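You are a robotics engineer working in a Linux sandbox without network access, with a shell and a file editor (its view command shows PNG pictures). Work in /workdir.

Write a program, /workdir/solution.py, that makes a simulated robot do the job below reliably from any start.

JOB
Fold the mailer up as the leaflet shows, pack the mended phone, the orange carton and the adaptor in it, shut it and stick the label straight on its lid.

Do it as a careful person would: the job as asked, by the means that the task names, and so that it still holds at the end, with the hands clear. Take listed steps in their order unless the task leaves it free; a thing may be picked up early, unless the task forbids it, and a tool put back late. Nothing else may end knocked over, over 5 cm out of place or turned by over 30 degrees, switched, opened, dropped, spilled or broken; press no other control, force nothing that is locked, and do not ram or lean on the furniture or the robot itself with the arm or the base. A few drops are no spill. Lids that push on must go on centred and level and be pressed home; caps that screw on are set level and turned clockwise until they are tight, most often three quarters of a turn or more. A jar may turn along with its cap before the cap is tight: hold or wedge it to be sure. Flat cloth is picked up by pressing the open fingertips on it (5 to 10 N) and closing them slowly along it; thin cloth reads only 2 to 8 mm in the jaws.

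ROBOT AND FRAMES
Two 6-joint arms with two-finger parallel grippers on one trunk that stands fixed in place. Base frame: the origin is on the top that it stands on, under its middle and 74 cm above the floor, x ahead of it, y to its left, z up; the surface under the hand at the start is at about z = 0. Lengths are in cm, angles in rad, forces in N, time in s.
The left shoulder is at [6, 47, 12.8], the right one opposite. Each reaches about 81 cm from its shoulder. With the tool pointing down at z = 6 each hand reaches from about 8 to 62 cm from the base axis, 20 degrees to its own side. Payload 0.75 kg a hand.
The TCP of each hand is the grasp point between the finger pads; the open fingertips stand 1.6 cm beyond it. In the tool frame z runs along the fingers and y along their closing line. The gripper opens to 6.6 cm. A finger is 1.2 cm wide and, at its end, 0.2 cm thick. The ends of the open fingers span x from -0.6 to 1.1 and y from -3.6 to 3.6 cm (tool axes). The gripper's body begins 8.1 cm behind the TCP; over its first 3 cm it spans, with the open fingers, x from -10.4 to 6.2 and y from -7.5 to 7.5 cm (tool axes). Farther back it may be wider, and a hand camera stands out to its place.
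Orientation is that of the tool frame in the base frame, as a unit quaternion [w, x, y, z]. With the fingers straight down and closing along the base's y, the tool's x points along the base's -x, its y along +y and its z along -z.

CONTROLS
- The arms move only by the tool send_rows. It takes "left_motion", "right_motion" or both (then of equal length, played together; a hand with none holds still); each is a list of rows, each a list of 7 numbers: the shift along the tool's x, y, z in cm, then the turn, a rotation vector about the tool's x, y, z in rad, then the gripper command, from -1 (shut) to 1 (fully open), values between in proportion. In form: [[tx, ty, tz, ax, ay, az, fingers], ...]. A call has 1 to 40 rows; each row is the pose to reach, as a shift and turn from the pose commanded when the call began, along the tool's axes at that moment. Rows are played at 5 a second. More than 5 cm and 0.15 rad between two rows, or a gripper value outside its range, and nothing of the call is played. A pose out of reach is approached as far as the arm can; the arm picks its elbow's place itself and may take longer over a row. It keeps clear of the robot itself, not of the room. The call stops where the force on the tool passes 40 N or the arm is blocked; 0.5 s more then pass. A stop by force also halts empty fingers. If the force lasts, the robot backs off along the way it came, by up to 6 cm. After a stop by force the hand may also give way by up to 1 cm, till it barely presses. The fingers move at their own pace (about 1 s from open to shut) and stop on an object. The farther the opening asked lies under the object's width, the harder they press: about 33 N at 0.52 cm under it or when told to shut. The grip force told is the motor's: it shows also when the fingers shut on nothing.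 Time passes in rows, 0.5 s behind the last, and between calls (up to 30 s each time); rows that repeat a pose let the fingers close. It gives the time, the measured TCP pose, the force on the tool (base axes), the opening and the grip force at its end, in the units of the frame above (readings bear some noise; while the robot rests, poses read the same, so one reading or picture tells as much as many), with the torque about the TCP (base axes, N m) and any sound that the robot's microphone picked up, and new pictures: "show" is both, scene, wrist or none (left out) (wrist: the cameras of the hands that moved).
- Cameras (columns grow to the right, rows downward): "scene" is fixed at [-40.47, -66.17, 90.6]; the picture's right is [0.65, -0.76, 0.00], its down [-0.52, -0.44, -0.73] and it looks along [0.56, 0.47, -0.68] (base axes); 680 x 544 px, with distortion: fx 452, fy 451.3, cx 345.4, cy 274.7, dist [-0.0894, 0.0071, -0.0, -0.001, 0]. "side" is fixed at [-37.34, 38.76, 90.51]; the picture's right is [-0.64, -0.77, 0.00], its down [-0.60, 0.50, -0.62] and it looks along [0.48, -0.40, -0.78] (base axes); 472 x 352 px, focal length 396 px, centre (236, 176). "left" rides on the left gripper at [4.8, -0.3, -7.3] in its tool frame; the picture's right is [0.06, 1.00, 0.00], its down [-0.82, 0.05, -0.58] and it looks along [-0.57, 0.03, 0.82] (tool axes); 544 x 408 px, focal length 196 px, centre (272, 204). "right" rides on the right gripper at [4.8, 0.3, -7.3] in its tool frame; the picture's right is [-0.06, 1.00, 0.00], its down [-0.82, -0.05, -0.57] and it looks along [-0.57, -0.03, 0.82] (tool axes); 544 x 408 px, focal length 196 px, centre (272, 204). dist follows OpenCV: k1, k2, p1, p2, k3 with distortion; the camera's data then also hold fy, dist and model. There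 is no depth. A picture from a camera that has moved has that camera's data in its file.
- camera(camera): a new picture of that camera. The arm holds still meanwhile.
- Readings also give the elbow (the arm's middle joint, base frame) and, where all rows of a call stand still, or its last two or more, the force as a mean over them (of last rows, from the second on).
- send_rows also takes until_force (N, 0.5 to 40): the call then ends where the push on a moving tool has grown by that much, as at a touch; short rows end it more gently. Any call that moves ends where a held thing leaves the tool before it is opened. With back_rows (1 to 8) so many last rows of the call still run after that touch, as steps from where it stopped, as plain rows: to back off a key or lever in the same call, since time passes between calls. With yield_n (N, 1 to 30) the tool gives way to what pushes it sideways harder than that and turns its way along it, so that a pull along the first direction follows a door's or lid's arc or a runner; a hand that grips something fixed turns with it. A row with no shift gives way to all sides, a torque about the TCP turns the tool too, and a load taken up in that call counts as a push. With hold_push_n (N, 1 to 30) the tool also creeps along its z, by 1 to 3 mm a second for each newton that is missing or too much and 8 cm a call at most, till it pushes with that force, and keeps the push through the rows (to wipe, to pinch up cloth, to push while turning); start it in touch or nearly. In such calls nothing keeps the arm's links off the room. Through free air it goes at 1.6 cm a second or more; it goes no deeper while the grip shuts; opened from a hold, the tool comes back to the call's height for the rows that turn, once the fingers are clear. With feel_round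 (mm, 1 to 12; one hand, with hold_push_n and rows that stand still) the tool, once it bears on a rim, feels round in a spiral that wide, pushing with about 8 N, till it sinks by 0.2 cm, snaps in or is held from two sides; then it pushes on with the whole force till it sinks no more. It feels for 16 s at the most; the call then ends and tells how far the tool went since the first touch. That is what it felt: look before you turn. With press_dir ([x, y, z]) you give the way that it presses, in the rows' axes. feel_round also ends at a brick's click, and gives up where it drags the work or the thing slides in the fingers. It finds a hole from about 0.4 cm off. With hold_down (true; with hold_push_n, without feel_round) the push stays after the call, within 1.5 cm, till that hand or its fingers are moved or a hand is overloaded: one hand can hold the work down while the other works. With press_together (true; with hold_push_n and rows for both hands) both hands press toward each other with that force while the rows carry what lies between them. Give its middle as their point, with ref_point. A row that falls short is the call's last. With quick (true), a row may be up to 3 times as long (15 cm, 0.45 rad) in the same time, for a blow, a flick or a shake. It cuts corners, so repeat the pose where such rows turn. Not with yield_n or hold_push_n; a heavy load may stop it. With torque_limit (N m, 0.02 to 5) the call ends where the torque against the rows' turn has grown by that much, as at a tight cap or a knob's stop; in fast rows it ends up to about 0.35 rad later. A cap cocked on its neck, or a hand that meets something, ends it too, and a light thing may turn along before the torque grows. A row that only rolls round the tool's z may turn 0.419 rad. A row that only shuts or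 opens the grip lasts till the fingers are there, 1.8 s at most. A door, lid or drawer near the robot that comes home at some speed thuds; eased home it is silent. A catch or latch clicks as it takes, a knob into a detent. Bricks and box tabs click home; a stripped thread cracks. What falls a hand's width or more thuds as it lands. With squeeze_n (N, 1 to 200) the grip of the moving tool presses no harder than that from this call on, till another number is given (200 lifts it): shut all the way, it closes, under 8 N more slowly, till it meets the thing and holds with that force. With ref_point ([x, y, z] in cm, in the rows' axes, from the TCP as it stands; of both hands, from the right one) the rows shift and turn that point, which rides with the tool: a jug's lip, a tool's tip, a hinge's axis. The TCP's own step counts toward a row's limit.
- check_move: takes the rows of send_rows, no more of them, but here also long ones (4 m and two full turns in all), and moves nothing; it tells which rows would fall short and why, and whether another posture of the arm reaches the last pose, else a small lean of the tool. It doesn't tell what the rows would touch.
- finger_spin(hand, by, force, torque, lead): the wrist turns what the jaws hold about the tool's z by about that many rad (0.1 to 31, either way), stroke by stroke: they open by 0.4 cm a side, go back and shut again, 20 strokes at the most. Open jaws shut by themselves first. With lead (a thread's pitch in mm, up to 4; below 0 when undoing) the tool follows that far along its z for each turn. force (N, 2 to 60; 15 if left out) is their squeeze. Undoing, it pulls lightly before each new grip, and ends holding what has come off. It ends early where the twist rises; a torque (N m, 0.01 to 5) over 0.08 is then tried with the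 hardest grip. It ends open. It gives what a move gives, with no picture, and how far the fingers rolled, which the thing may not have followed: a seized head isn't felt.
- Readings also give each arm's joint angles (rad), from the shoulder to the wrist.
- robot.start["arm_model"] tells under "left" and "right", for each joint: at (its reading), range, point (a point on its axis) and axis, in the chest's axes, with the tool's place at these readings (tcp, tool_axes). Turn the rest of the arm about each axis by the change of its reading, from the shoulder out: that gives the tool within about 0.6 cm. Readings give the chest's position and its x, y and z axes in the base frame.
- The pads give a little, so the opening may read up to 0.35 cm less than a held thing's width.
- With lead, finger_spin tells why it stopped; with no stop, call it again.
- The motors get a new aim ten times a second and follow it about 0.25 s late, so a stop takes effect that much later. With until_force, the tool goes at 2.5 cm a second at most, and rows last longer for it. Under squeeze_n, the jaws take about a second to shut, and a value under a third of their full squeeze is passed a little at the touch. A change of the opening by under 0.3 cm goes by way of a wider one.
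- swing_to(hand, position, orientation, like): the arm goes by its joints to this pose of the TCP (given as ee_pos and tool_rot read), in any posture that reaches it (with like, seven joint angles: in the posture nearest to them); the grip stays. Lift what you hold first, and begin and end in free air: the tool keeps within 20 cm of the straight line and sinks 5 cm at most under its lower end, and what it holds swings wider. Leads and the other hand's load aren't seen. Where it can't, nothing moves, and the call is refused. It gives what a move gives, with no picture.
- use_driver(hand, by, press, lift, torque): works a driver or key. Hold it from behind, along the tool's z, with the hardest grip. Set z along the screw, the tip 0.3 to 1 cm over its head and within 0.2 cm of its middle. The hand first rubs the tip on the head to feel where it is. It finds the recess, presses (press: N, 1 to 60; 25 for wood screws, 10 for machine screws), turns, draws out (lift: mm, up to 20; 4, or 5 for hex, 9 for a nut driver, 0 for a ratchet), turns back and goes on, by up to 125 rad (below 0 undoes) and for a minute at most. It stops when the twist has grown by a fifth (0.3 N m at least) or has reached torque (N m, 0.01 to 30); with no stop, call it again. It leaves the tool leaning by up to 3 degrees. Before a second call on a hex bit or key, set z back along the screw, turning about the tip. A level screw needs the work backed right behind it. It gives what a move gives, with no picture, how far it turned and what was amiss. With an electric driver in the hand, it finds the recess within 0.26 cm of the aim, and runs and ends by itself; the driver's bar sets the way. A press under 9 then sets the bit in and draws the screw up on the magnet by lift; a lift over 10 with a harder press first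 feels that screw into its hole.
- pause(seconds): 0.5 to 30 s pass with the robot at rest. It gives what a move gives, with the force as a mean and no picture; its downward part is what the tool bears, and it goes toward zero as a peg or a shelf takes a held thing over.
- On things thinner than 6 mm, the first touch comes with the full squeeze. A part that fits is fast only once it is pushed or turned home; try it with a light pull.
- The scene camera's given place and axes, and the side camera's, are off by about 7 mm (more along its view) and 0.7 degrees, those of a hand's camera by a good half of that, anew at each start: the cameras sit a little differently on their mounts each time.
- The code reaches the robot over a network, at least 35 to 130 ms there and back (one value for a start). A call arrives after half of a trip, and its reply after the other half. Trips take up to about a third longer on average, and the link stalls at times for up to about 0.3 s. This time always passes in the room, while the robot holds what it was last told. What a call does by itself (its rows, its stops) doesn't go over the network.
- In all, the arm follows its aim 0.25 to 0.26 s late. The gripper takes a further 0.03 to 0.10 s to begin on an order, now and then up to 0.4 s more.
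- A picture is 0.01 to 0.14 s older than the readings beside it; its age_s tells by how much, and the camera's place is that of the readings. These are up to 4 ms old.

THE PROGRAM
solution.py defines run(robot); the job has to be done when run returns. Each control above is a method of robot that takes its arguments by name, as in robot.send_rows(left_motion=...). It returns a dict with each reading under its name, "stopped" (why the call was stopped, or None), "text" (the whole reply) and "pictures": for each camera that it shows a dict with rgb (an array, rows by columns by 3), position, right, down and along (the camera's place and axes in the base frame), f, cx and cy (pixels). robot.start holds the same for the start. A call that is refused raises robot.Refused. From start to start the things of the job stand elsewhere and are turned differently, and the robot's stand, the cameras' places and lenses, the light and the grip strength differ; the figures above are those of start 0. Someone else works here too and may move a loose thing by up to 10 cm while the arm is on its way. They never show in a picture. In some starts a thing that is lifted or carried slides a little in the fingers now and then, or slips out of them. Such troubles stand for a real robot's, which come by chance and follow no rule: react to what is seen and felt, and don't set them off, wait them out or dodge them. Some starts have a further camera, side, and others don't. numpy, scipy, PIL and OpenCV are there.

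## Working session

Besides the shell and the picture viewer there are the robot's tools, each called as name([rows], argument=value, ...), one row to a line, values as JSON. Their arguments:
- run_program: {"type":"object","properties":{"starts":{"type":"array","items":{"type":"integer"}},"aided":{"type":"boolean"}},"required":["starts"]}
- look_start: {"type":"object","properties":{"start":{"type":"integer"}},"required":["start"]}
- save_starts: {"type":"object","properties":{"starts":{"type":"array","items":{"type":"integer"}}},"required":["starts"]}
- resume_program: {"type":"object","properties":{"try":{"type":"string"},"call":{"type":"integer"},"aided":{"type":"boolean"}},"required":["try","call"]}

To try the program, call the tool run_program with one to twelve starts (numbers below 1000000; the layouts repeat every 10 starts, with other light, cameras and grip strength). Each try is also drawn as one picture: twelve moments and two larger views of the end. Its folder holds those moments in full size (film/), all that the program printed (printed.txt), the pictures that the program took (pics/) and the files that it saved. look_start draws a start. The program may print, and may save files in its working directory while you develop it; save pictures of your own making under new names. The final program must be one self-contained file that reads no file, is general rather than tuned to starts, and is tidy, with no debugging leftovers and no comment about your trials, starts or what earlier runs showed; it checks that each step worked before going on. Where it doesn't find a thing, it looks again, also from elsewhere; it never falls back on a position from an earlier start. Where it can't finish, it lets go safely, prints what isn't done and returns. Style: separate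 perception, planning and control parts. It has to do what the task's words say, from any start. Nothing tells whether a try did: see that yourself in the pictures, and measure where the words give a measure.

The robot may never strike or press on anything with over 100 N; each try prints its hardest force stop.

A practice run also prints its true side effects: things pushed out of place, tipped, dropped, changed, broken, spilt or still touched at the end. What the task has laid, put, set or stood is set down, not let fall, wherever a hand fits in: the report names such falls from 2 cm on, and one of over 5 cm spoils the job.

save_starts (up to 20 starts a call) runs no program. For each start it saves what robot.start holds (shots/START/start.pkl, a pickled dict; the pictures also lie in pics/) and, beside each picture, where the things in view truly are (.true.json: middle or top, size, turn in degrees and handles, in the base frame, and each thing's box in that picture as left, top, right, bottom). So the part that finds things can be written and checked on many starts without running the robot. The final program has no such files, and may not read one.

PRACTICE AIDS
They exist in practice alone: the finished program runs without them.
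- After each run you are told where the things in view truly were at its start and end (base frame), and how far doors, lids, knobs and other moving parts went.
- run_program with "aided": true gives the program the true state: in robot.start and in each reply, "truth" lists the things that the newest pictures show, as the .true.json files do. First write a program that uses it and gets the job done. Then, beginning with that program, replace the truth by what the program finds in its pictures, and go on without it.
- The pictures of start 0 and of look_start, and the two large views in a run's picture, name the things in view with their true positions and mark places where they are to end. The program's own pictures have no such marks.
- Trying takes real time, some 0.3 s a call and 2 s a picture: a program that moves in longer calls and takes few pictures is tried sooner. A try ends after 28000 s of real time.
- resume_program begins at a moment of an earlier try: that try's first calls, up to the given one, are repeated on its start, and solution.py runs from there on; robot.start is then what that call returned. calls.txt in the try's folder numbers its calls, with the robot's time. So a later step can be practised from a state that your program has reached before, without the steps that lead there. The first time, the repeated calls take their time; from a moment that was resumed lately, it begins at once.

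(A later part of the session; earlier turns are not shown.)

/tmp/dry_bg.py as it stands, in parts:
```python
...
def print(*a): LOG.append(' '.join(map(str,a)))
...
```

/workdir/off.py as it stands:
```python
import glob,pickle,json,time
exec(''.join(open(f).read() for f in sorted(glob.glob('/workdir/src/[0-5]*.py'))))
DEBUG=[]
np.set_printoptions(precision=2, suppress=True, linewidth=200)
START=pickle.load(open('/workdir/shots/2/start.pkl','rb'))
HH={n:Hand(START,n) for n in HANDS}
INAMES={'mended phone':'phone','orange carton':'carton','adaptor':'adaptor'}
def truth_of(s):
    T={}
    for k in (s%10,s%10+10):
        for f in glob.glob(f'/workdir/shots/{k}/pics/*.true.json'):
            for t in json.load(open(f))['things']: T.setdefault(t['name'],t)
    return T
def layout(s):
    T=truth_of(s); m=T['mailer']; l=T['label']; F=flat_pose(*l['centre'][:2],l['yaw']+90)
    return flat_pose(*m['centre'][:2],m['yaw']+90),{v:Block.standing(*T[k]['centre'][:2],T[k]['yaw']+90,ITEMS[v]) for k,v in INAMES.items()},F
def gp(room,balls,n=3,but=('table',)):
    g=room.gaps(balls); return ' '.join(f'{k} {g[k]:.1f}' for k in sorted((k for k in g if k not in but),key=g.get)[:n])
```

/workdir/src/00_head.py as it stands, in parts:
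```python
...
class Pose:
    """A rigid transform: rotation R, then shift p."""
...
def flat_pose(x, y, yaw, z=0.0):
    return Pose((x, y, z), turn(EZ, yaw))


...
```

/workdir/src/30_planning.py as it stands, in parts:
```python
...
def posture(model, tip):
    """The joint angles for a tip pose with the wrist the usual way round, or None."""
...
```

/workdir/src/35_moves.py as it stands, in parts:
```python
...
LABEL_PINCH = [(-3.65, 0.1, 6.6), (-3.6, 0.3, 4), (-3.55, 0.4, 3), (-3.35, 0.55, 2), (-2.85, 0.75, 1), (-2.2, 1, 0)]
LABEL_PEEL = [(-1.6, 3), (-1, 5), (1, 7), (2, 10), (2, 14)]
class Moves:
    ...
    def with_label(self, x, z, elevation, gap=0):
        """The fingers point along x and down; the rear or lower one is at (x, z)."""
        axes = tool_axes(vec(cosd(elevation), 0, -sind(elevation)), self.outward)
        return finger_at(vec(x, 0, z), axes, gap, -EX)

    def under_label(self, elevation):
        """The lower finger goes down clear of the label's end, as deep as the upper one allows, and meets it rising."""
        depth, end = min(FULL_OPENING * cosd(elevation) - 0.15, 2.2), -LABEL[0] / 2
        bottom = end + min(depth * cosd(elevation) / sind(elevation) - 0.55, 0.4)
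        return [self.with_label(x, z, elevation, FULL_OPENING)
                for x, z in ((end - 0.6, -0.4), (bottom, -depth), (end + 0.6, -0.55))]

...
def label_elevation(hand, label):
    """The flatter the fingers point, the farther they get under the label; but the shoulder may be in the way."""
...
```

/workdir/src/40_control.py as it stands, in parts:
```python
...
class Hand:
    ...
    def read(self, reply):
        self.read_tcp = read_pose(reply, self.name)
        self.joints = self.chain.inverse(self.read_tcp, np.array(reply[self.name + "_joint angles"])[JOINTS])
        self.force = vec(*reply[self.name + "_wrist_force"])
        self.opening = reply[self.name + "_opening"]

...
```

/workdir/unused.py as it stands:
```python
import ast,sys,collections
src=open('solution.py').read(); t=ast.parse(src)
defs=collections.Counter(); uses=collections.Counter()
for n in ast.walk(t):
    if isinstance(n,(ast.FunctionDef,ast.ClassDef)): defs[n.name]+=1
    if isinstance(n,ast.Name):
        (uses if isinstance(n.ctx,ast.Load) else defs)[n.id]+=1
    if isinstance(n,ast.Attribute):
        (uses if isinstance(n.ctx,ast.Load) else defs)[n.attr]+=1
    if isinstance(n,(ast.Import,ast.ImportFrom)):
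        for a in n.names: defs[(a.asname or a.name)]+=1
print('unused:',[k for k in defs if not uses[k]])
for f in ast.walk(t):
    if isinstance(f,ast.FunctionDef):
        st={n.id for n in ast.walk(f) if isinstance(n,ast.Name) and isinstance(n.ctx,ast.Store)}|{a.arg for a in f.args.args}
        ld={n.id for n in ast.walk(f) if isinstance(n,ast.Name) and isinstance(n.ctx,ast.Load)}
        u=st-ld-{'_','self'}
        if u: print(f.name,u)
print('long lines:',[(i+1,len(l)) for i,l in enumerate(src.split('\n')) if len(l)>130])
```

```bash
cd /workdir && ls && diff -r src src_v6; cat src/35_moves.py
```

```text
an1.py
an2.py
an3.py
an4.py
an5.py
an6.py
an7.py
an8.py
dev
dry.py
edit.py
final_v1.py
final_v2.py
final_v3.py
final_v4.py
geo.py
lay.py
mk.sh
mkfinal.sh
mkj.sh
mont.py
mt.py
off.py
offv.py
pics
rect0.py
runs
rv.py
shots
show.py
show_truth.py
sn.py
sn2.py
solution.py
src
src_old
src_v2
src_v3
src_v4
src_v5
src_v6
start0
t1.py
unused.py
diff -r src/30_planning.py src_v6/30_planning.py
52c52
<             "leaflet": Block(Pose((37, -50, 0), turn(EY, 30)) @ Pose((8, 0, 15)), (16, 51, 34))}
---
>             "leaflet": Block(Pose((39, -50, 0), turn(EY, 30)) @ Pose((8, 0, 15)), (16, 51, 34))}
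diff -r src/35_moves.py src_v6/35_moves.py
258,261c258
<     for elevation in range(58, 78, 2):
<         if all(map(has_room, [*hand.moves.under_label(elevation), hand.moves.with_label(*LABEL_PEEL[-1], elevation)])):
<             return elevation
<     return 78
---
>     return next((angle for angle in range(58, 78, 2) if all(map(has_room, hand.moves.under_label(angle)))), 78)
294c291
<     return {"walls": (flat_pose(23, -3, 0), {}, walls),
---
>     return {"walls": (flat_pose(24, -4, 0), {}, walls),
diff -r src/50_job.py src_v6/50_job.py
424c424
<         self.travel(hand, backed(round_ear(self.angle("back"), self.angle("backearR"), 3), 4.2))
---
>         self.travel(hand, backed(round_ear(self.angle("back"), self.angle("backearR"), 3), 5))
432c432
<                 backed(round_ear(88, -60, 3), 4), backed(round_ear(88, -30, 3), 6),
---
>                 backed(round_ear(88, -60, 3), 4.5), backed(round_ear(88, -30, 3), 6),


# ---- the hands' paths, in the mailer's frame ----

def look_up(table, x):
    """The other columns of a table at a value of its first."""
    first, *others = np.array(table, float).T
    return [np.interp(x, first, column) for column in others]


def finger_at(point, axes, gap, towards):
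    """The waypoint (tip pose, opening) that puts the finger on the side `towards` at a point."""
    return Pose(point, axes) @ Pose((0, -np.sign(axes[:, 1] @ towards) * gap / 2, 0)), gap


def backed(waypoint, distance):
    return waypoint[0] @ Pose((0, 0, -distance)), waypoint[1]


def raised(waypoint, height):
    return waypoint[0].shifted(height * EZ), waypoint[1]


def opened(waypoint, gap):
    return waypoint[0], gap


SHUT_FINGER_EDGES = np.array([(x, s * y, -depth) for depth in np.arange(0, 8, 0.1) for s in (1, -1)
                              for x in (-0.5 - 0.31 * depth, 0.5 + 0.24 * depth)
                              for y in (0.073 * depth, 0.23 + 0.34 * depth)])


def stick_behind(angles, panels, u, v, axes):
    """The waypoint at which the shut fingers just touch the back of level panels, their tip behind a point."""
    pose = panel_poses(angles)[panels[0]]
    points = SHUT_FINGER_EDGES @ (pose.R.T @ axes).T + (u, v, 0)
    behind = np.any([beside_panel(name, points) == 0 for name in panels], axis=0)
    return Pose(pose @ vec(u, v, -points[behind, 2].max()), axes), 0


# A stance is (azimuth, tilt, camera): see Moves.stance.
# (back wall's angle, distance from its crease, v, azimuth, tilt)
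BACK_WALL_UP = [(25, 13.9, 14, 90, 56), (38, 13.9, 13.8, 80, 62), (52, 13.5, 13.3, 65, 72), (70, 12, 12, 55, 72),
                (85, 9, 8, 55, 62), (100, 6, 5, 55, 52), (115, 6, 4, 52, 48), (130, 6, 3, 50, 45),
                (145, 6, 3, 45, 42), (160, 6, 3, 45, 42), (170, 6, 3, 45, 42)]
BACK_WALL_RELEASE = [(150, 6, 4, 50, 45), (130, 6, 4, 50, 45), (110, 6, 4, 50, 45), (90, 6, 4, 50, 45),
                     (65, 6, 6, 60, 62)]
# Strokes of (ear's angle, stance). The lid is in the way of a back ear, so that takes two.
EAR_STROKES = {"front": [[(-15, 150, 25, -60), (15, 140, 22, -60), (45, 120, 22, -30), (75, 100, 22, 0),
                          (105, 100, 22, 0), (135, 80, 20, 0), (170, 60, 22, 0)]],
               "back": [[(-15, 65, 52, 120), (20, 72, 52, 125), (105, 80, 52, 150)],
                        [(35, 165, 40, 10), (90, 165, 33, 0), (170, 168, 33, 0)]]}
# (outer wall's angle, angle of the two further creases, distance from the base, tilt, camera)
SIDE_UP = [(10, 0, 13.7, 30, 30), (25, 4, 13.2, 30, 30), (45, 6, 12.8, 32, 30), (60, 8, 12.6, 35, 30),
           (75, 10, 12.5, 35, 30), (90, 12, 12.5, 35, 25)]
# (inner wall's angle to the base, distance from its crease, tilt, camera, opening, outer (1) or inner (-1) finger)
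SIDE_OVER = [(125, 4.6, 35, 20, 4, 1), (140, 4.5, 37, 18, 4, 1), (148, 4.5, 38, 18, 2, 1), (151, 4.4, 34, 18, 0, 1),
             (152, 4.3, 24, 15, 0, -1), (153, 4.2, 23, 15, 3, -1), (154, 4, 24, 15, 6.6, -1)]
SIDE_DOWN = [(161, 4, 31, 15, 6.3, -1), (170, 4, 32, 15, 5.9, -1), (190, 4, 28, 12, 5.7, -1),
             (210, 4, 20, 8, 4.9, -1), (230, 4.2, 12, 4, 3.8, -1)]
SIDE_PRESS = (3, 3.2, 42)  # u, z, lean
# (wing's angle, lid's angle, u and v in the flat blank, stance)
WING_STROKE = [(-15, 8, 17.6, 13.8, 45, 50, 170), (15, 10, 17.6, 13.8, 50, 50, 170), (45, 16, 17.8, 13.9, 65, 35, 155),
               (75, 18, 18, 13.9, 85, 27, 150), (105, 12, 18.3, 13.8, 120, 27, 125), (135, 0, 18.3, 13.8, 140, 27, 120),
               (155, -8, 18.3, 13.8, 150, 35, 120), (176, -8, 18.3, 13.8, 165, 45, 120)]
# For each thing its v in the box, and the way (u, z, lean) of the middle of its underside.
WAYS_IN = {"phone": (1.5, [(-1.3, 9, 22), (0.3, 5.5, 19), (3.1, 2.2, 18), (3.4, 1.15, 18)]),
           "carton": (4, [(-1.5, 9, 22), (-1.1, 5.5, 10), (-1.5, 2.8, -2), (-1.9, 0.8, -4)]),
           "adaptor": (-4, [(-1.5, 9, 22), (-1.1, 5.5, 10), (-1.3, 2.8, -2), (-1.6, 0.5, -4)])}
GRASP_HEIGHT = 0.5
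# (lid's angle from shut, tuck flap's angle, the fingers' distances from their crease on lid and flap, tilt)
LID_DOWN = [(99, 59, 1.5, 4.2, 40), (92, 88, 2, 4.3, 40), (70, 100, 3, 4.3, 35), (45, 110, 4, 4.2, 25),
            (33, 110, 4, 4, 20), (22, 100, 4, 3.3, 15)]
# (lid's angle from shut, distance from the flap's crease, lean, tilt)
LID_HOME = [(15, 3.5, 15, 10), (8, 3, 8, 5), (0, 3, 0, 0)]
LID_TOP, LID_MIDDLE = 7.15, 0.2
# (x and z of the lower finger in the label's frame, opening)
LABEL_PINCH = [(-3.65, 0.1, 6.6), (-3.6, 0.3, 4), (-3.55, 0.4, 3), (-3.35, 0.55, 2), (-2.85, 0.75, 1), (-2.2, 1, 0)]
LABEL_PEEL = [(-1.6, 3), (-1, 5), (1, 7), (2, 10), (2, 14)]


class Moves:
    """Waypoints for one hand. The figures are the left hand's; for the right hand they are mirrored."""

    def __init__(self, side):
        self.side, self.suffix = side, "L" if side > 0 else "R"
        self.mirror, self.outward = vec(1, side, 1), side * EY

    def stance(self, azimuth, tilt, camera):
        """Tool axes: the hand leans by tilt towards azimuth, and its camera looks from the heading `camera`."""
        body = vec(cosd(azimuth) * sind(tilt), sind(azimuth) * sind(tilt), cosd(tilt))
        return tool_axes(-self.mirror * body, self.mirror * vec(cosd(camera), sind(camera), 0))

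    def at(self, u, v, z, stance, gap=0):
        return Pose(self.mirror * (u, v, z), self.stance(*stance)), gap

    def parked(self):
        """In the base frame."""
        return self.at(26, 30, 27, (0, 0, 135), FULL_OPENING)

    def over_blank(self):
        """Varied poses from which the hand's camera sees the blank, in base axes from its middle."""
        return [self.at(4, 4, 20, (0, 0, 180), FULL_OPENING), self.at(4, 12, 12, (160, 30, 117), FULL_OPENING),
                self.at(12, 4, 15, (0, 0, 59), FULL_OPENING), self.at(6, 12, 11, (29, 32, 31), FULL_OPENING),
                self.at(8, -4, 13, (90, 31, 180), FULL_OPENING)]

    def lookouts(self):
        """Poses, in the base frame, from which the hand's camera looks down on its side of the table."""
        return [self.at(x, y, 22, (azimuth, 25, azimuth + 180), FULL_OPENING)
                for x, y, azimuth in ((22, 29, -50), (27, 42, -15), (10, 22, -80), (30, 15, -50))]

    def in_notch(self, slack=0.0, z=0.0, lean=0):
        """Shut fingers in the notch between a back ear and a wing. Leaning to the front, they reach farther."""
        return Pose(self.mirror * (13.8 + slack / 4, 12.3 + slack, z), turn(EY, -lean) @ self.stance(90, -7, 0)), 0

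    # -- holding --

    def on_back_wall(self):
        return self.at(8.9, -3.5, CARD, (85, 35, 170))

    def on_base(self):
        return self.at(0, -2, CARD, (70, 35, 136))

    def on_base_from_front(self, aside):
        return self.at(-3.3, 4, CARD, (165 - aside, 42, -aside), 5)

    def on_base_at_back(self):
        return self.at(3, -1, CARD, (100, 30, 0))

    def round_front_wall(self, angle, height=5.3, gap=0):
        pose, _ = self.at(-HALF_DEPTH, 6, CARD / 2 + height, (90, 25, 90))
        return hinge(vec(-HALF_DEPTH, 0, CARD / 2), EY, angle - 90) @ pose, gap

    # -- front and back wall --

    def before_edge(self, distance, z, base_angle=0):
        """One finger before the blank's front edge, which is tipped up about the back crease."""
        edge = hinge(vec(HALF_DEPTH, 0, 0), EY, base_angle) @ (self.mirror * (-13.25, 6, 0))
        return finger_at(edge + (-distance, 0, z), self.stance(180, 8, 90), 5, -EX)

    def at_front(self, u, z):
        axes = turn(EY, -35) @ self.stance(90, 25, 90)
        return finger_at(self.mirror * (u, 7, z), axes, 3, -EX)

    def behind_front_wall(self, angle):
        u, _, z = panel_poses({"front": angle})["front"] @ vec(-HALF_DEPTH - 5.5, 0, -0.05)
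        return self.at_front(u, z)

    def under_wing(self, outside=0.0, z=0.8):
        return self.at(19.8, 14 + outside, z, (90, 52, 90))

    def behind_back_wall(self, angle, distance, v, azimuth, tilt):
        panels = ["back", "backear" + self.suffix, "lid", "wing" + self.suffix]
        return stick_behind({"back": angle}, panels, HALF_DEPTH + distance, self.side * v,
                            self.stance(azimuth, tilt, azimuth))

    # -- ears --

    def round_back_ear(self, wall_angle, ear_angle, gap=0):
        name = "backear" + self.suffix
        pose, _ = self.at(HALF_DEPTH, 13.6, CARD / 2 + 3.8, (90, 40, 90))
        on_ear = panel_poses({"back": 90})["back"].inv() @ pose
        return panel_poses({"back": wall_angle, name: ear_angle})[name] @ on_ear, gap

    def behind_ear(self, wall, stroke, angle, wall_angle=86):
        name = wall + "ear" + self.suffix
        return stick_behind({wall: wall_angle, name: angle}, [name], 9.15 if wall == "back" else -9.15,
                            self.side * 14.3, self.stance(*look_up(stroke, angle)))

    # -- side walls --

    def on_inner_wall(self, outer, top, inner, distance):
        names = [name + self.suffix for name in ("outer", "top", "inner")]
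        wall = panel_poses(dict(zip(names, (outer, top, inner))))[names[2]]
        return wall @ (self.mirror * (-1.2, 18.1 + distance, -0.05))

    def under_side(self, v, z):
        return finger_at(self.mirror * (-1.2, v, z), self.stance(90, 30, 30), 4, self.outward)

    def raising_side(self, outer, bend, distance, tilt, camera):
        axes = turn(EY, -5 * outer / 90) @ self.stance(90, tilt, camera)
        return finger_at(self.on_inner_wall(outer, bend, bend, distance - 7.8), axes, 4, self.outward)

    def curling_side(self, angle, distance, tilt, camera, gap, finger):
        top = min(angle - 102, 92)
        axes = turn(EY, -5) @ self.stance(90, tilt, camera)
        return finger_at(self.on_inner_wall(90, top, angle - 90 - top, distance), axes, gap, finger * self.outward)

    def regaining_side(self, outer):
        """The open fingers round a curled side that has sprung back to this angle."""
        pose, gap = self.curling_side(185, 4, 29, 12, FULL_OPENING, -1)
        return pose.shifted(self.mirror * (0, 4 * cosd(outer), 4 * sind(outer) - 4)), gap

    def astride_side(self, u, z, lean, gap):
        """A finger on either side of the double wall. Leaning far brings the gripper's body down on its ridge."""
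        return finger_at(self.mirror * (u, 10.5, z), turn(EY, -lean) @ self.stance(90, 0, 0), gap, self.outward)

    # -- wings, tuck flap and lid --

    def behind_wing(self, angle, lid_angle=None):
        name = "wing" + self.suffix
        usual, u, v, *stance = look_up(WING_STROKE, angle)
        angles = {"back": 86, "lid": usual if lid_angle is None else lid_angle, name: angle}
        return stick_behind(angles, [name], u, self.side * v, self.stance(*stance))

    def round_tuck(self, lid_angle, tuck_angle, gap=0):
        axes = tool_axes(-EX * cosd(30) - self.outward * sind(30), self.outward)
        return panel_poses({"back": 85, "lid": lid_angle, "tuck": tuck_angle})["tuck"] @ Pose(
            self.mirror * (28.8, 2, CARD / 2), axes), gap

    def astride_lid(self, ajar, tuck_angle, on_lid, on_tuck, tilt):
        """One finger behind the lid and one behind the tuck flap."""
        poses = panel_poses({"back": 86, "lid": 94 - ajar, "tuck": tuck_angle})
        a, b = poses["lid"] @ vec(25.2 - on_lid, 0, 0), poses["tuck"] @ vec(25.2 + on_tuck, 0, 0)
        down = np.cross(EY, unit(a - b))
        down *= -np.sign(down[2])
        axes = tool_axes(down * cosd(tilt) - self.outward * sind(tilt), self.outward)
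        return Pose((a + b) / 2, axes), np.linalg.norm(a - b)

    def on_lid(self, ajar, distance, lean, tilt):
        point = panel_poses({"back": 87, "lid": 93 - ajar})["lid"] @ vec(25.2 - distance, 0, -CARD / 2)
        return finger_at(point, turn(EY, -lean) @ self.stance(90, tilt, 90), FULL_OPENING, EX)

    # -- packing and labelling --

    def packing(self, name, stage):
        """The tip's pose on the way into the box, for a thing that is held as planned."""
        v, way = WAYS_IN[name]
        u, z, lean = way[stage]
        return Pose(self.mirror * (u, v, z), turn(EY, -lean)) @ Pose((0, 0, GRASP_HEIGHT), self.stance(0, 0, 90))

    def with_label(self, x, z, elevation, gap=0):
        """The fingers point along x and down; the rear or lower one is at (x, z)."""
        axes = tool_axes(vec(cosd(elevation), 0, -sind(elevation)), self.outward)
        return finger_at(vec(x, 0, z), axes, gap, -EX)

    def under_label(self, elevation):
        """The lower finger goes down clear of the label's end, as deep as the upper one allows, and meets it rising."""
        depth, end = min(FULL_OPENING * cosd(elevation) - 0.15, 2.2), -LABEL[0] / 2
        bottom = end + min(depth * cosd(elevation) / sind(elevation) - 0.55, 0.4)
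        return [self.with_label(x, z, elevation, FULL_OPENING)
                for x, z in ((end - 0.6, -0.4), (bottom, -depth), (end + 0.6, -0.55))]

    def over_held_label(self):
        return [self.at(10, 2, LID_TOP + 7, (0, 0, 15), FULL_OPENING)] + [
            self.dabbing(u, v, height, FULL_OPENING) for u, v, height in ((4, 2.5, 7), (6, 6, 9), (2, 7, 11))]

    def dabbing(self, u, v=0.0, height=0.0, gap=0):
        return self.at(u, v, LID_TOP + height, (60, 30, 150), gap)


def label_elevation(hand, label):
    """The flatter the fingers point, the farther they get under the label; but the shoulder may be in the way."""
    def has_room(waypoint):
        tip, gap = label @ waypoint[0], waypoint[1]
        return posture(hand.model, tip) is not None and Room({}).gaps(hand_balls(tip, gap))["robot"] > -0.7

    for elevation in range(58, 78, 2):
        if all(map(has_room, [*hand.moves.under_label(elevation), hand.moves.with_label(*LABEL_PEEL[-1], elevation)])):
            return elevation
    return 78


# ---- where the mailer is worked on ----

WALLS_UP = {"front": 87, "back": 85}
LEFT_ROLLED = {**WALLS_UP, "outerL": 90, "topL": 85, "innerL": 95, "frontearL": 90, "backearL": 90}
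TRAY = {**LEFT_ROLLED, "outerR": 90, "topR": 85, "innerR": 95, "frontearR": 90, "backearR": 90}


def side_keys(moves):
    """The waypoints of the work on one side that need the most room."""
    return ([moves.behind_ear(wall, stroke, angle) for wall, strokes in EAR_STROKES.items() for stroke in strokes
             for angle in (stroke[0][0], stroke[-1][0])]
            + [moves.under_side(26.5, 0.3), moves.curling_side(*SIDE_OVER[0]), moves.astride_side(*SIDE_PRESS, 3.6)]
            + [moves.raising_side(*row) for row in SIDE_UP[1:5:2]] + [moves.round_front_wall(87, 9, 3)])


def work_phases():
    """For each phase: the mailer's usual place, its shape, and each hand's key waypoints."""
    left, right = Moves(1), Moves(-1)
    walls = {"left": [left.in_notch(), left.on_back_wall(), left.on_base(), left.on_base_at_back(), left.under_wing(3)]
             + [left.behind_back_wall(*row) for row in BACK_WALL_UP[::3]] + side_keys(left),
             "right": [right.in_notch(), right.before_edge(1.5, 0), right.at_front(-15.5, 0.5),
                       right.behind_front_wall(165), right.on_base_from_front(15), right.round_front_wall(87, 9, 3)]
             + [right.round_back_ear(90, angle, 3) for angle in (0, -50, -102)]}
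    second_side = {"left": [left.round_front_wall(87, 9, 3)] + [left.round_tuck(-5, angle) for angle in (0, 116)],
                   "right": side_keys(right)}
    for hand, moves in (("left", left), ("right", right)):
        second_side[hand] += [moves.behind_wing(angle) for angle in (-25, 75, 176)]
    packing = {"left": [(left.packing(name, stage), 6) for name in ITEMS for stage in (0, -1)]
               + [backed(left.astride_lid(*LID_DOWN[0]), 4), left.astride_lid(*LID_DOWN[1]), left.dabbing(3)],
               "right": [right.with_label(-2, LID_TOP + 8, 42), right.with_label(-8, LID_TOP + 2, 42, 2)]}
    return {"walls": (flat_pose(23, -3, 0), {}, walls),
            "second side": (flat_pose(23, 5, 0), LEFT_ROLLED, second_side),
            "packing": (flat_pose(28, 2, 0), TRAY, packing)}


def swept_balls(place, angles, keys):
    """The room that the mailer and the grippers take up in a phase."""
    edges = place @ folded_edges(angles)
    return np.vstack([np.c_[edges, np.full(len(edges), 0.3)]]
                     + [hand_balls(place @ pose, gap) for waypoints in keys.values() for pose, gap in waypoints])


def choose_place(hands, phase, room):
    """The place nearest to a phase's usual one at which everything has room and is within reach."""
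    usual, angles, keys = phase
    balls = swept_balls(Pose(), angles, keys)
    steps = sorted(product(range(-6, 5), range(-8, 13), range(-20, 21, 5)),
                   key=lambda d: d[0] ** 2 + d[1] ** 2 / 2 + d[2] ** 2 / 2)
    for from_things, from_robot in ((1.2, 2.6), (0.8, 2), (0.4, 1.2), (0.4, 0.4)):
        for x, y, yaw in steps:
            place = flat_pose(*usual.p[:2] + (x, y), usual.yaw + yaw)
            gaps = room.gaps(np.c_[place @ balls[:, :3], balls[:, 3]])
            if gaps["robot"] > from_robot and min(gaps[name] for name in room.blocks) > from_things and all(
                    within_reach(hands[name], place @ pose, gap, room) for name in keys for pose, gap in keys[name]):
                return place
    raise Failed("there is no room to work on the mailer")


def clearest(waypoints, frame):
    """The first of these waypoints that is well clear of the robot's own body, or else the clearest."""
    def clearance(waypoint):
        return min(Room({}).gaps(hand_balls(frame @ waypoint[0], waypoint[1]))["robot"], 2.5)

    return max(waypoints, key=clearance)


def within_reach(hand, tip, gap, room):
    joints = posture(hand.model, tip)
    return (joints is not None and joint_margin(hand.model.chain, joints) > 0.1
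            and room.clearance(arm_balls(hand.model, joints, gap), but=["table"]) > 0.3)


def slide_route(start, goal, angles, room):
    """Poses by which the mailer slides over the table past what stands on it."""
    edges = folded_edges(angles)
    balls = np.c_[edges, np.full(len(edges), 0.3)]

    def poses(*corners):
        legs = [(a, b.minus(a)) for a, b in zip(corners, corners[1:])]
        return [a.nudged(d * share) for a, d in legs
                for share in np.linspace(0, 1, int(np.linalg.norm(d * [1, 1, 1, 30, 30, 30])) + 2)[1:]]

    def cost(route):
        gaps = [room.gaps(np.c_[pose @ edges, balls[:, 3]]) for pose in route]
        crowding = [max(1.5 - gap[name], 0) ** 2 * (0.2 if name in KEEP_OUT else 1)
                    for gap in gaps for name in room.blocks]
        return len(route) + 10 * sum(crowding)

    ways = product(*[(a, (a + b) / 2, b) for a, b in zip((*start.p[:2], start.yaw), (*goal.p[:2], goal.yaw))])
    return min((poses(start, flat_pose(*way), goal) for way in ways), key=cost)


def free_spot(hand, name, taken, room):
    """A place to set a thing aside: clear of the balls `taken`, and easy to pick from again."""
    size, shoulder = ITEMS[name], hand.model.chain.points[0]
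    for x, y in sorted(product(range(4, 46, 2), range(20, 58, 2)), key=lambda p: (p[0] - 30) ** 2 + (p[1] - 34) ** 2):
        block = Block.standing(x, y, heading(vec(x, y, 0) - shoulder), size)
        if (block.gap_to(taken) > 2.5 and room.clearance(block.balls(), but=["table"]) > 3
                and grasp_for(hand, block, room, 1.5)):
            return block
    raise Failed(f"there is no free spot for the {name}")


def grasp_for(hand, block, room, needed=0.0):
    """The best tip pose to take a thing across its width from above, or None."""
    options, height = [], block.pose.p[2] - block.size[2] / 2 + GRASP_HEIGHT
    for sign in (1, -1):
        tip = Pose((*block.pose.p[:2], height), tool_axes(-EZ, sign * block.pose.R[:, 0]))
        joints = posture(hand.model, tip)
        if joints is not None and posture(hand.model, tip.shifted(6 * EZ)) is not None:
            clearance = room_for_hand(hand, joints, FULL_OPENING, room)
            if clearance > needed:
                options.append((min(clearance, 2) + joint_margin(hand.model.chain, joints) - abs(joints[5]) / 4, tip))
    return max(options, key=lambda option: option[0])[1] if options else None


def room_for_hand(hand, joints, gap, room):
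    """How clear a hand that points down is of all but the table. The robot keeps it well away from its shoulder."""
    balls = arm_balls(hand.model, joints, gap)
    body = np.delete(balls, CAMERA_BALLS, axis=0)
    return min(room.clearance(balls, but=["table", "robot"]), room.gaps(body)["robot"] - 1.8)


def ways_to_slide(block, out):
    """(tip pose, opening, direction, free play) of the ways to slide a thing; `out` points away from the shoulder.

    The shut fingers push on one of its sides, or the hand leans along it and draws it out by its long sides.
    """
    for axis, sign, lean in product((0, 1), (1, -1), (10, 25)):
        way = sign * block.pose.R[:, axis]
        behind = block.pose.p - way * (block.size[axis] / 2 + 2.1)
        yield Pose((*behind[:2], 0.5), turn(np.cross(EZ, out), lean) @ tool_axes(-EZ, -out)), 0, way, 1.6
    along = block.pose.R[:, 0] * np.copysign(1, block.pose.R[:, 0] @ out)
    for lean in (25, 40):
        axes = turn(np.cross(EZ, along), lean) @ tool_axes(-EZ, -along)
        yield Pose((*block.pose.p[:2], 0.8), axes), FULL_OPENING, out, 0


def slide_for(hand, block, room):
    """The best (tip pose, opening, shift) to slide a thing to where it can be taken, or None."""
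    out, options = unit((block.pose.p - hand.chain.points[0]) * [1, 1, 0]), []
    for (start, gap, way, play), distance in product(ways_to_slide(block, out), (5, 8, 11, 14)):
        shift = (distance + play) * way
        moved = [Block(block.pose.shifted(k * way), block.size) for k in range(2, distance + 1)]
        postures = [posture(hand.model, start.shifted(d)) for d in (9 * EZ, 0 * EZ, shift)]
        if all(joints is not None for joints in postures) and grasp_for(hand, moved[-1], room, 0.7):
            clearance = min([room_for_hand(hand, joints, gap, room) for joints in postures]
                            + [room.clearance(each.balls(), but=["table"]) for each in moved])
            if clearance > -1.2:
                options.append((min(clearance, 1) - distance / 10 - gap / 10, start, gap, shift))
    return max(options, key=lambda option: option[0])[1:] if options else None
```

```bash
cd /workdir && cat /tmp/k.py; cat dry.py; cat mkfinal.sh
```

```text
exec(open('/workdir/off.py').read())
h=HH['right']; r=np.random.default_rng(1); bad=0; els=[]
for k in range(150):
    F=flat_pose(r.uniform(22.5,31),r.uniform(-52,-32),r.uniform(-42,42),7.5); el=label_elevation(h,F); els.append(el)
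    W=[h.moves.with_label(-5.2,5,el,6.6)]+h.moves.under_label(el)+[h.moves.with_label(x,z,el,g) for x,z,g in LABEL_PINCH]+[h.moves.with_label(x,z,el) for x,z in LABEL_PEEL]
    Q=[posture(h.model,F@w[0]) for w in W]
    g=min(KEEP_OUT['leaflet'].gap_to(arm_balls(h.model,q,w[1])) for q,w in zip(Q,W) if q is not None)
    if any(q is None for q in Q) or g<0.5: print(F.p,round(F.yaw),el,[int(q is None) for q in Q],round(g,1))
print(np.bincount(els)[58::2])
"""Kinematic dry run on random layouts: python3 dry.py first last"""
import sys,traceback
exec(open('/workdir/off.py').read())
_print=print
LOG=[]
def print(*a): LOG.append(' '.join(map(str,a)))
def corners(b): return b.pose@(np.array(list(product((-0.5,0.5),repeat=3)))*b.size)
def rim(b):
    c=corners(b)[[0,2,6,4]]; p=np.linspace(c,np.roll(c,-1,0),12).reshape(-1,3); p[:,2]=0.8; return p
def rand_layout(seed):
    if seed<10: return layout(seed)
    r=np.random.default_rng(seed); U=r.uniform
    while True:
        P=flat_pose(U(13,26),U(-15,1),U(-42,42)); e=P@folded_edges({}); e[:,2]=.8
        if np.linalg.norm(e[:,:2],axis=1).min()<1.3 or e[:,0].max()>56.5 or e[:,0].min()<-1: continue
        it={'phone':Block.standing(U(2,8),U(18,27),U(-35,35),ITEMS['phone']),'carton':Block.standing(U(5,33),U(24,37),U(-45,45),ITEMS['carton']),'adaptor':Block.standing(U(14,36),U(14,27),U(-35,35),ITEMS['adaptor'])}
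        if min(b.distances(e).min() for b in it.values())<.4: continue
        if min(it[a].distances(rim(it[b])).min() for a in it for b in it if a!=b)<2.5: continue
        if np.linalg.norm(it['carton'].pose.p[:2]-(6,47))<13.3: continue
        F=flat_pose(U(22.5,31),U(-52,-32),U(-42,42)); mid=F@vec(FEEDER_BEHIND_LABEL,0,0); fd=Block.standing(*mid[:2],F.yaw,FEEDER)
        if fd.distances(e).min()<0.0: continue
        return P,it,F
W={}
class FakeRobot:
    Refused=KeyError
    start=START
def note(key,val):
    k=(W['step'],key)
    if val<W['min'].get(k,9): W['min'][k]=val
def check(hand):
    job=W['job']; b=arm_balls(hand.model,hand.joints,hand.opening,hand.load)
    for n,bl in W['things'].items():
        if n==job.carried or n==W.get('target') : continue
        note(hand.name[0]+'-'+n,(bl.distances(b[:,:3])-b[:,3]).min())
    for n in('tape','leaflet','board'): note(hand.name[0]+'-'+n,(KEEP_OUT[n].distances(b[:,:3])-b[:,3]).min()+(1.5 if n!='board' else 0))
    g=Room({}).gaps(b); note(hand.name[0]+'-trunk',g['robot'])
    o=job.other(hand).balls(); note('hands',(cdist(b[:,:3],o[:,:3])-b[:,3:]-o[:,3]).min()+1.0)
    if W['step'].startswith('find'): note(hand.name[0]+'-table',g['table'])
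def setq(hand,q,gap):
    job=W['job']; hand.joints=hand.wanted=q; hand.gap=gap
    w=0.3
    if hand.name=='left':
        for n,bl in W['things'].items():
            if n in ITEMS and (job.carried==n or np.linalg.norm(bl.pose.p-hand.tip.p)<1.5): w=ITEMS[n][1]-.15
        if job.carried: w=ITEMS[job.carried][1]-.15
    hand.opening=max(gap,w)
def play(self,paths):
    for k in range(max(len(p) for p in paths.values())):
        for h,p in paths.items(): setq(h,*p[min(k,len(p)-1)])
        if k%2==0 or k==max(len(p) for p in paths.values())-1:
            for h in paths: check(h)
    W['rows']+=k+1
    if any(h.push_depth for h in paths): self.clicks+=1
Rig.play=play
def swing(self,hand,tip):
    q=hand.model.joints_for(tip,hand.wanted); a=hand.joints
    for s in np.linspace(0,1,6): setq(hand,a+(q-a)*s,hand.gap); check(hand)
Rig.swing=swing; Rig.wait=lambda s,t:None
class V:
    def __init__(s,n): s.name=n; s.pose=Pose()
Rig.look=lambda s,n:V(n)
def track(self,views,expected):
    self.angles.update(expected); e=self.edges()
    for n,bl in W['things'].items():
        if n!=W['job'].carried: note('mailer-'+n,bl.distances(e).min()+.3)
Mailer.track=track; Mailer.search=lambda s,v:None
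def find_blank(views): return W['P']
class Calibration:
    def __init__(s,m,b): s.blank=b
    def add_hand(s,*a): return True
    def fixed_camera(s,v): return Pose()
def locate_item(name,views,mailer,near=None): return W['things'].get(name)
def lies_in_box(name,*a): W['things'].pop(name,None); return True
def locate_label(views,near=None):
    if near is not None and W['job'].right.gap==0: return None
    return W['F']@Pose((0,0,7.5))
def locate_held_label(*a): return 6.8,Pose()
def locate_stuck_label(*a): return Pose()
_sd=Job.set_down
def set_down(self,spot):
    n=self.carried; W['things'][n]=spot; W['target']=n; _sd(self,spot); W['target']=None; W['moved'].append(n[:2])
Job.set_down=set_down
_pk=Job.pick
def pick(self,name):
    W['target']=name; _pk(self,name); W['target']=None
    if W['step'].startswith('pack'): W['things'].pop(name,None)
Job.pick=pick
_pf=slide_for
def slide_for(hand,block,room):
    r=_pf(hand,block,room)
    if r: W['things'][W['target']]=Block(block.pose.shifted(r[2]-(0 if r[1] else 1.6)*unit(r[2])),block.size); W['moved'].append(('draw-' if r[1] else 'nudge-')+W['target'][:2])
    return r
_sr=slide_route
def slide_route(start,goal,angles,room):
    r=_sr(start,goal,angles,room); e=folded_edges(angles); W['route']=(r,e)
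    for p in r: note('slide-feeder',W['things']['feeder'].distances(p@e).min()+.3)
    return r
def dry(seed):
    P,it,F=rand_layout(seed); mid=F@vec(FEEDER_BEHIND_LABEL,0,0); LOG.clear(); t=time.time()
    job=Job(FakeRobot()); W.clear(); W.update(job=job,P=P,F=F,things={**it,'feeder':Block.standing(*mid[:2],F.yaw,FEEDER)},min={},rows=0,moved=[],step='')
    ok=True
    for st in job.steps():
        W['step']=st[0]
        if st[0]=='take the label': W['target']='feeder'
        elif W.get('target')=='feeder': W['target']=None
        try: job.attempt(*st)
        except TROUBLES as e: LOG.append(f'GIVEN UP {st[0]} {e}'); ok=False; break
    bad=sorted(((v,k) for k,v in W['min'].items() if v<0.3))
    _print(seed,'OK' if ok else 'FAIL',f'M {P.p[:2].round(0)} {P.yaw:.0f} F {F.p[:2].round(0)} {F.yaw:.0f}',W['moved'],f'{time.time()-t:.0f}s',
           '; '.join(f'{k[0][:22]}/{k[1]} {v:.1f}' for v,k in bad[:5]),'||',' '.join(dict.fromkeys(LOG))[:400],flush=True)
if __name__=='__main__':
    for s in range(int(sys.argv[1]),int(sys.argv[2])):
        try: dry(s)
        except Exception: _print(s,'CRASH',traceback.format_exc()[-900:],flush=True)
#!/bin/sh
cd /workdir; python3 - <<'PY'
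import glob,re
parts=['\n'.join(l for l in open(f).read().split('\n') if 'DEBUG' not in l).strip('\n') for f in sorted(glob.glob('src/[0-5]*.py'))]
open('solution.py','w').write('\n\n\n'.join(parts)+'\n')
PY
python3 -c "exec(open('solution.py').read())"; python3 unused.py
```

```bash
cd /workdir && grep -n "def take_label" -A75 src/50_job.py; grep -n "def posture" -A25 src/30_planning.py; grep -n "def joint_margin" -A8 src/*.py; grep -n "def joints_for" -A40 src/*.py
```

```text
681:    def take_label(self):
682-        """The lower finger lifts the label's overhanging end, and the other one bends it up as they close on it."""
683-        hand, elevation = self.right, label_elevation(self.right, self.label)
684-        at = partial(hand.moves.with_label, elevation=elevation)
685-        self.mailer.lock(back=91, lid=90, tuck=88, wingL=90, wingR=90, base=0)
686-        self.travel(hand, at(-5.2, 5, gap=FULL_OPENING), self.label)
687-        if not self.note_label(locate_label([self.rig.look(hand.name)], self.label)):
688-            self.find_label()
689-            raise Failed("the label is not where it was")
690-        if self.feeder_edge is None:
691-            self.feeder_edge = self.label @ vec(OVERHANG - LABEL[0] / 2, 0, 0)
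692-        if (self.label.inv() @ self.feeder_edge)[0] + LABEL[0] / 2 < 0.7:
693-            raise Failed("too little of the label overhangs its feeder")
694-        frame = self.label @ Pose((0.3 * (self.label_misses % 2), 0, 0))  # after a miss, reach a little farther
695-        for waypoint in hand.moves.under_label(elevation) + [at(x, z, gap=gap) for x, z, gap in LABEL_PINCH]:
696-            with suppress(OutOfReach):
697-                self.go(hand, *[waypoint] * 3, speed=2.5, frame=frame)
698-        self.go(hand, *[at(x, z) for x, z in LABEL_PEEL], speed=3, frame=frame)
699-        if locate_label([self.rig.look(hand.name)], self.label):
700-            self.label_misses += 1
701-        else:
702-            hand.load, self.label_taken = ball_row((0, 0, 1), (0, 0, 6), 3, 4), True
703-
704-    def lay_label(self):
705-        """Lays the far end on the lid first; the other hand dabs it down while this one lets go."""
706-        hand, helper = self.right, self.left
707-        self.park(helper)
708-        self.travel(hand, hand.moves.with_label(-1.6, LID_TOP + 8, 42))
709-        views = []
710-        for waypoint in helper.moves.over_held_label():
711-            self.travel(helper, waypoint)
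712-            views.append(self.rig.look(helper.name))
713-            held = len(views) > 1 and locate_held_label(views, hand.tip)
714-            if held:
715-                break
716-        else:
717-            raise Failed("the label is not to be seen in the fingers")
718-        self.observe()
719-        free, askew = held
720-
721-        def at(angle, back=0.0, rise=0.0, gap=0):
722-            pose, _ = hand.moves.with_label(LID_MIDDLE + LABEL[0] / 2 - free * cosd(angle) - back,
723-                                            LID_TOP + max(free * sind(angle), 0.7) + rise, 42, gap)
724-            return pose @ askew.inv(), gap
725-
726-        self.go(helper, helper.moves.dabbing(4, 2, 7))
727-        self.go(hand, at(42, rise=1), speed=3)
728-        hand.load, self.label_laid = NO_LOAD, True
729-        self.go(hand, *map(at, (42, 36, 25, 12, 5)), speed=3)
730-        self.dab(3, 0)
731-        out = LABEL[0] - free
732-        self.go(hand, at(5, gap=2), at(5, gap=2), at(5, out, gap=2), at(5, out + 1, 0.2, 2),
733-                at(5, out + 3.5, 1.3, 2), speed=3)
734-        self.go(hand, at(5, out + 3.5, 7, 2))
735-        self.park(hand)
736-        self.draw_back(helper, 0, 1.5)
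737-
738-    def press_label(self):
739-        self.travel(self.left, self.left.moves.dabbing(0, 0, 1.5))
740-        for u, v in ((0, 0), (-3.3, 2), (-3.3, -2), (0.5, -2), (3.8, -2), (3.8, 2), (0.5, 2)):
741-            self.dab(u, v)
742-        self.draw_back(self.left, 8, 2)
743-        self.stay(self.left, gap=FULL_OPENING)
744-        self.observe()
745-
746-    def label_sits(self):
747-        label = locate_stuck_label(list(self.views.values()), self.mailer.pose @ Pose((LID_MIDDLE, 0, LID_TOP)))
748-        return bool(label) and abs(label.yaw) < 8 and abs(label.p[0]) < 1.6 and abs(label.p[1]) < 3
749-
750-    def dab(self, u, v):
751-        hand, moves = self.left, self.left.moves
752-        hand.push = np.zeros(3)
753-        self.go(hand, raised((self.mailer.pose.inv() @ hand.goal, 0), 1.2), moves.dabbing(u, v, 1.5))
754-        self.go(hand, moves.dabbing(u, v, 0.25), speed=3)
755-        self.stay(hand, push=-8 * EZ)
756-
83:def posture(model, tip):
84-    """The joint angles for a tip pose with the wrist the usual way round, or None."""
85-    chain = model.chain
86-    waist = chain.home[0] + np.radians(heading(tip.p - chain.points[0]) - heading(chain.tcp.p - chain.points[0]))
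87-    for roll in (0, 2, -2):
88-        joints = model.joints_for(tip, vec(waist, 0.1, 2.0, 0, 1.0, roll))
89-        joints[[3, 5]] = wrap(joints[[3, 5]], 2 * np.pi)
90-        if np.abs(model.tip(joints).minus(tip)).max() < 0.02 and joints[4] > 0:
91-            return joints if joint_margin(chain, joints) > 0.04 else None
92-    return None
93-
94-
95-JOINT_REACH = vec(45, 45, 35, 20, 22, 11)
96-
97-
98-def plan_route(model, start, goal, gap, room, load=NO_LOAD, margin=1.5):
99-    """Joint angles that lead from start to goal through free air, or None.
100-
101-    Two trees grow towards each other. Near its ends the route may be as close
102-    to things as the ends are themselves.
103-    """
104-    def apart(a, b):
105-        return np.linalg.norm((a - b) * JOINT_REACH, axis=-1)
106-
107-    ends = [(q, min(room.clearance(arm_balls(model, q, gap, load)) - 0.2, margin)) for q in (start, goal)]
108-
src/30_planning.py:78:def joint_margin(chain, joints):
src/30_planning.py-79-    """How far the arm is from its joints' limits and from a straight wrist."""
src/30_planning.py-80-    return min((joints - chain.limits[:, 0]).min(), (chain.limits[:, 1] - joints).min(), abs(joints[4]) - 0.12)
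src/30_planning.py-81-
src/30_planning.py-82-
src/30_planning.py-83-def posture(model, tip):
src/30_planning.py-84-    """The joint angles for a tip pose with the wrist the usual way round, or None."""
src/30_planning.py-85-    chain = model.chain
src/30_planning.py-86-    waist = chain.home[0] + np.radians(heading(tip.p - chain.points[0]) - heading(chain.tcp.p - chain.points[0]))
src/10_model.py:225:    def joints_for(self, tip, seed):
src/10_model.py-226-        offsets = self.values[:6]
src/10_model.py-227-        return self.chain.inverse(self.foot(self.values).inv() @ tip @ TIP.inv(), seed + offsets) - offsets
src/10_model.py-228-
```

```bash
cd /workdir && cat > /tmp/k2.py <<'EOF'
exec(open('/workdir/off.py').read())
h=HH['right']
F=flat_pose(26,-52,40,7.5)
for el in range(58,80,2):
    W=[h.moves.with_label(-5.2,5,el,6.6)]+h.moves.under_label(el)+[h.moves.with_label(x,z,el,g) for x,z,g in LABEL_PINCH]+[h.moves.with_label(x,z,el) for x,z in LABEL_PEEL]
    Q=[posture(h.model,F@w[0]) for w in W]
    print(el,[None if q is None else round(q[4],2) for q in Q])
EOF
python3 /tmp/k2.py; python3 - <<'EOF'
exec(open('/workdir/off.py').read())
for s in range(10):
    P,it,F=layout(s); print(s,F.p.round(1),round(F.yaw),label_elevation(HH['right'],F@Pose((0,0,7.5))))
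EOF
```

```text
58 [np.float64(1.39), np.float64(1.19), np.float64(1.09), np.float64(1.15), np.float64(1.17), np.float64(1.18), np.float64(1.19), np.float64(1.19), np.float64(1.18), np.float64(1.18), np.float64(1.24), np.float64(1.29), None, None, None]
60 [np.float64(1.37), np.float64(1.17), np.float64(1.07), np.float64(1.13), np.float64(1.15), np.float64(1.16), np.float64(1.17), np.float64(1.17), np.float64(1.17), np.float64(1.16), np.float64(1.22), np.float64(1.28), None, None, np.float64(1.47)]
62 [np.float64(1.36), np.float64(1.15), np.float64(1.05), np.float64(1.11), np.float64(1.13), np.float64(1.15), np.float64(1.15), np.float64(1.16), np.float64(1.15), np.float64(1.15), np.float64(1.21), None, None, np.float64(1.34), np.float64(1.46)]
64 [None, np.float64(1.14), np.float64(1.04), np.float64(1.1), None, np.float64(1.13), np.float64(1.14), np.float64(1.14), np.float64(1.14), np.float64(1.14), None, None, None, np.float64(1.34), np.float64(1.46)]
66 [None, np.float64(1.12), None, None, None, None, np.float64(1.13), np.float64(1.13), np.float64(1.13), np.float64(1.13), None, None, np.float64(1.26), np.float64(1.34), np.float64(1.46)]
68 [None, None, None, None, None, None, None, None, None, None, None, None, np.float64(1.26), np.float64(1.34), np.float64(1.47)]
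70 [None, None, None, None, None, None, None, None, None, None, None, None, np.float64(1.26), np.float64(1.34), np.float64(1.47)]
72 [None, None, None, None, np.float64(1.07), None, None, None, None, None, None, np.float64(1.24), np.float64(1.27), np.float64(1.35), np.float64(1.48)]
74 [np.float64(1.29), None, None, np.float64(1.05), np.float64(1.07), np.float64(1.09), None, None, None, None, np.float64(1.17), np.float64(1.24), np.float64(1.27), np.float64(1.35), np.float64(1.49)]
76 [np.float64(1.29), np.float64(1.07), np.float64(1.02), np.float64(1.04), np.float64(1.07), np.float64(1.08), np.float64(1.09), np.float64(1.1), np.float64(1.1), np.float64(1.1), np.float64(1.17), np.float64(1.24), np.float64(1.28), np.float64(1.36), np.float64(1.5)]
78 [np.float64(1.28), np.float64(1.07), np.float64(1.03), np.float64(1.04), np.float64(1.07), np.float64(1.08), np.float64(1.09), np.float64(1.09), np.float64(1.1), np.float64(1.1), np.float64(1.17), np.float64(1.24), np.float64(1.28), np.float64(1.37), np.float64(1.51)]
0 [ 29.2 -42.6   0. ] -37 58
1 [ 26.1 -48.7   0. ] -8 72
2 [ 24.  -46.6   0. ] 12 78
3 [ 26.4 -45.7   0. ] 21 68
4 [ 29.4 -33.5   0. ] 0 58
5 [ 26.9 -36.3   0. ] -9 58
6 [ 27.7 -48.2   0. ] -34 58
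7 [ 24.1 -40.2   0. ] 8 76
8 [ 23.8 -50.4   0. ] 13 76
9 [ 26.3 -40.2   0. ] 27 66
```

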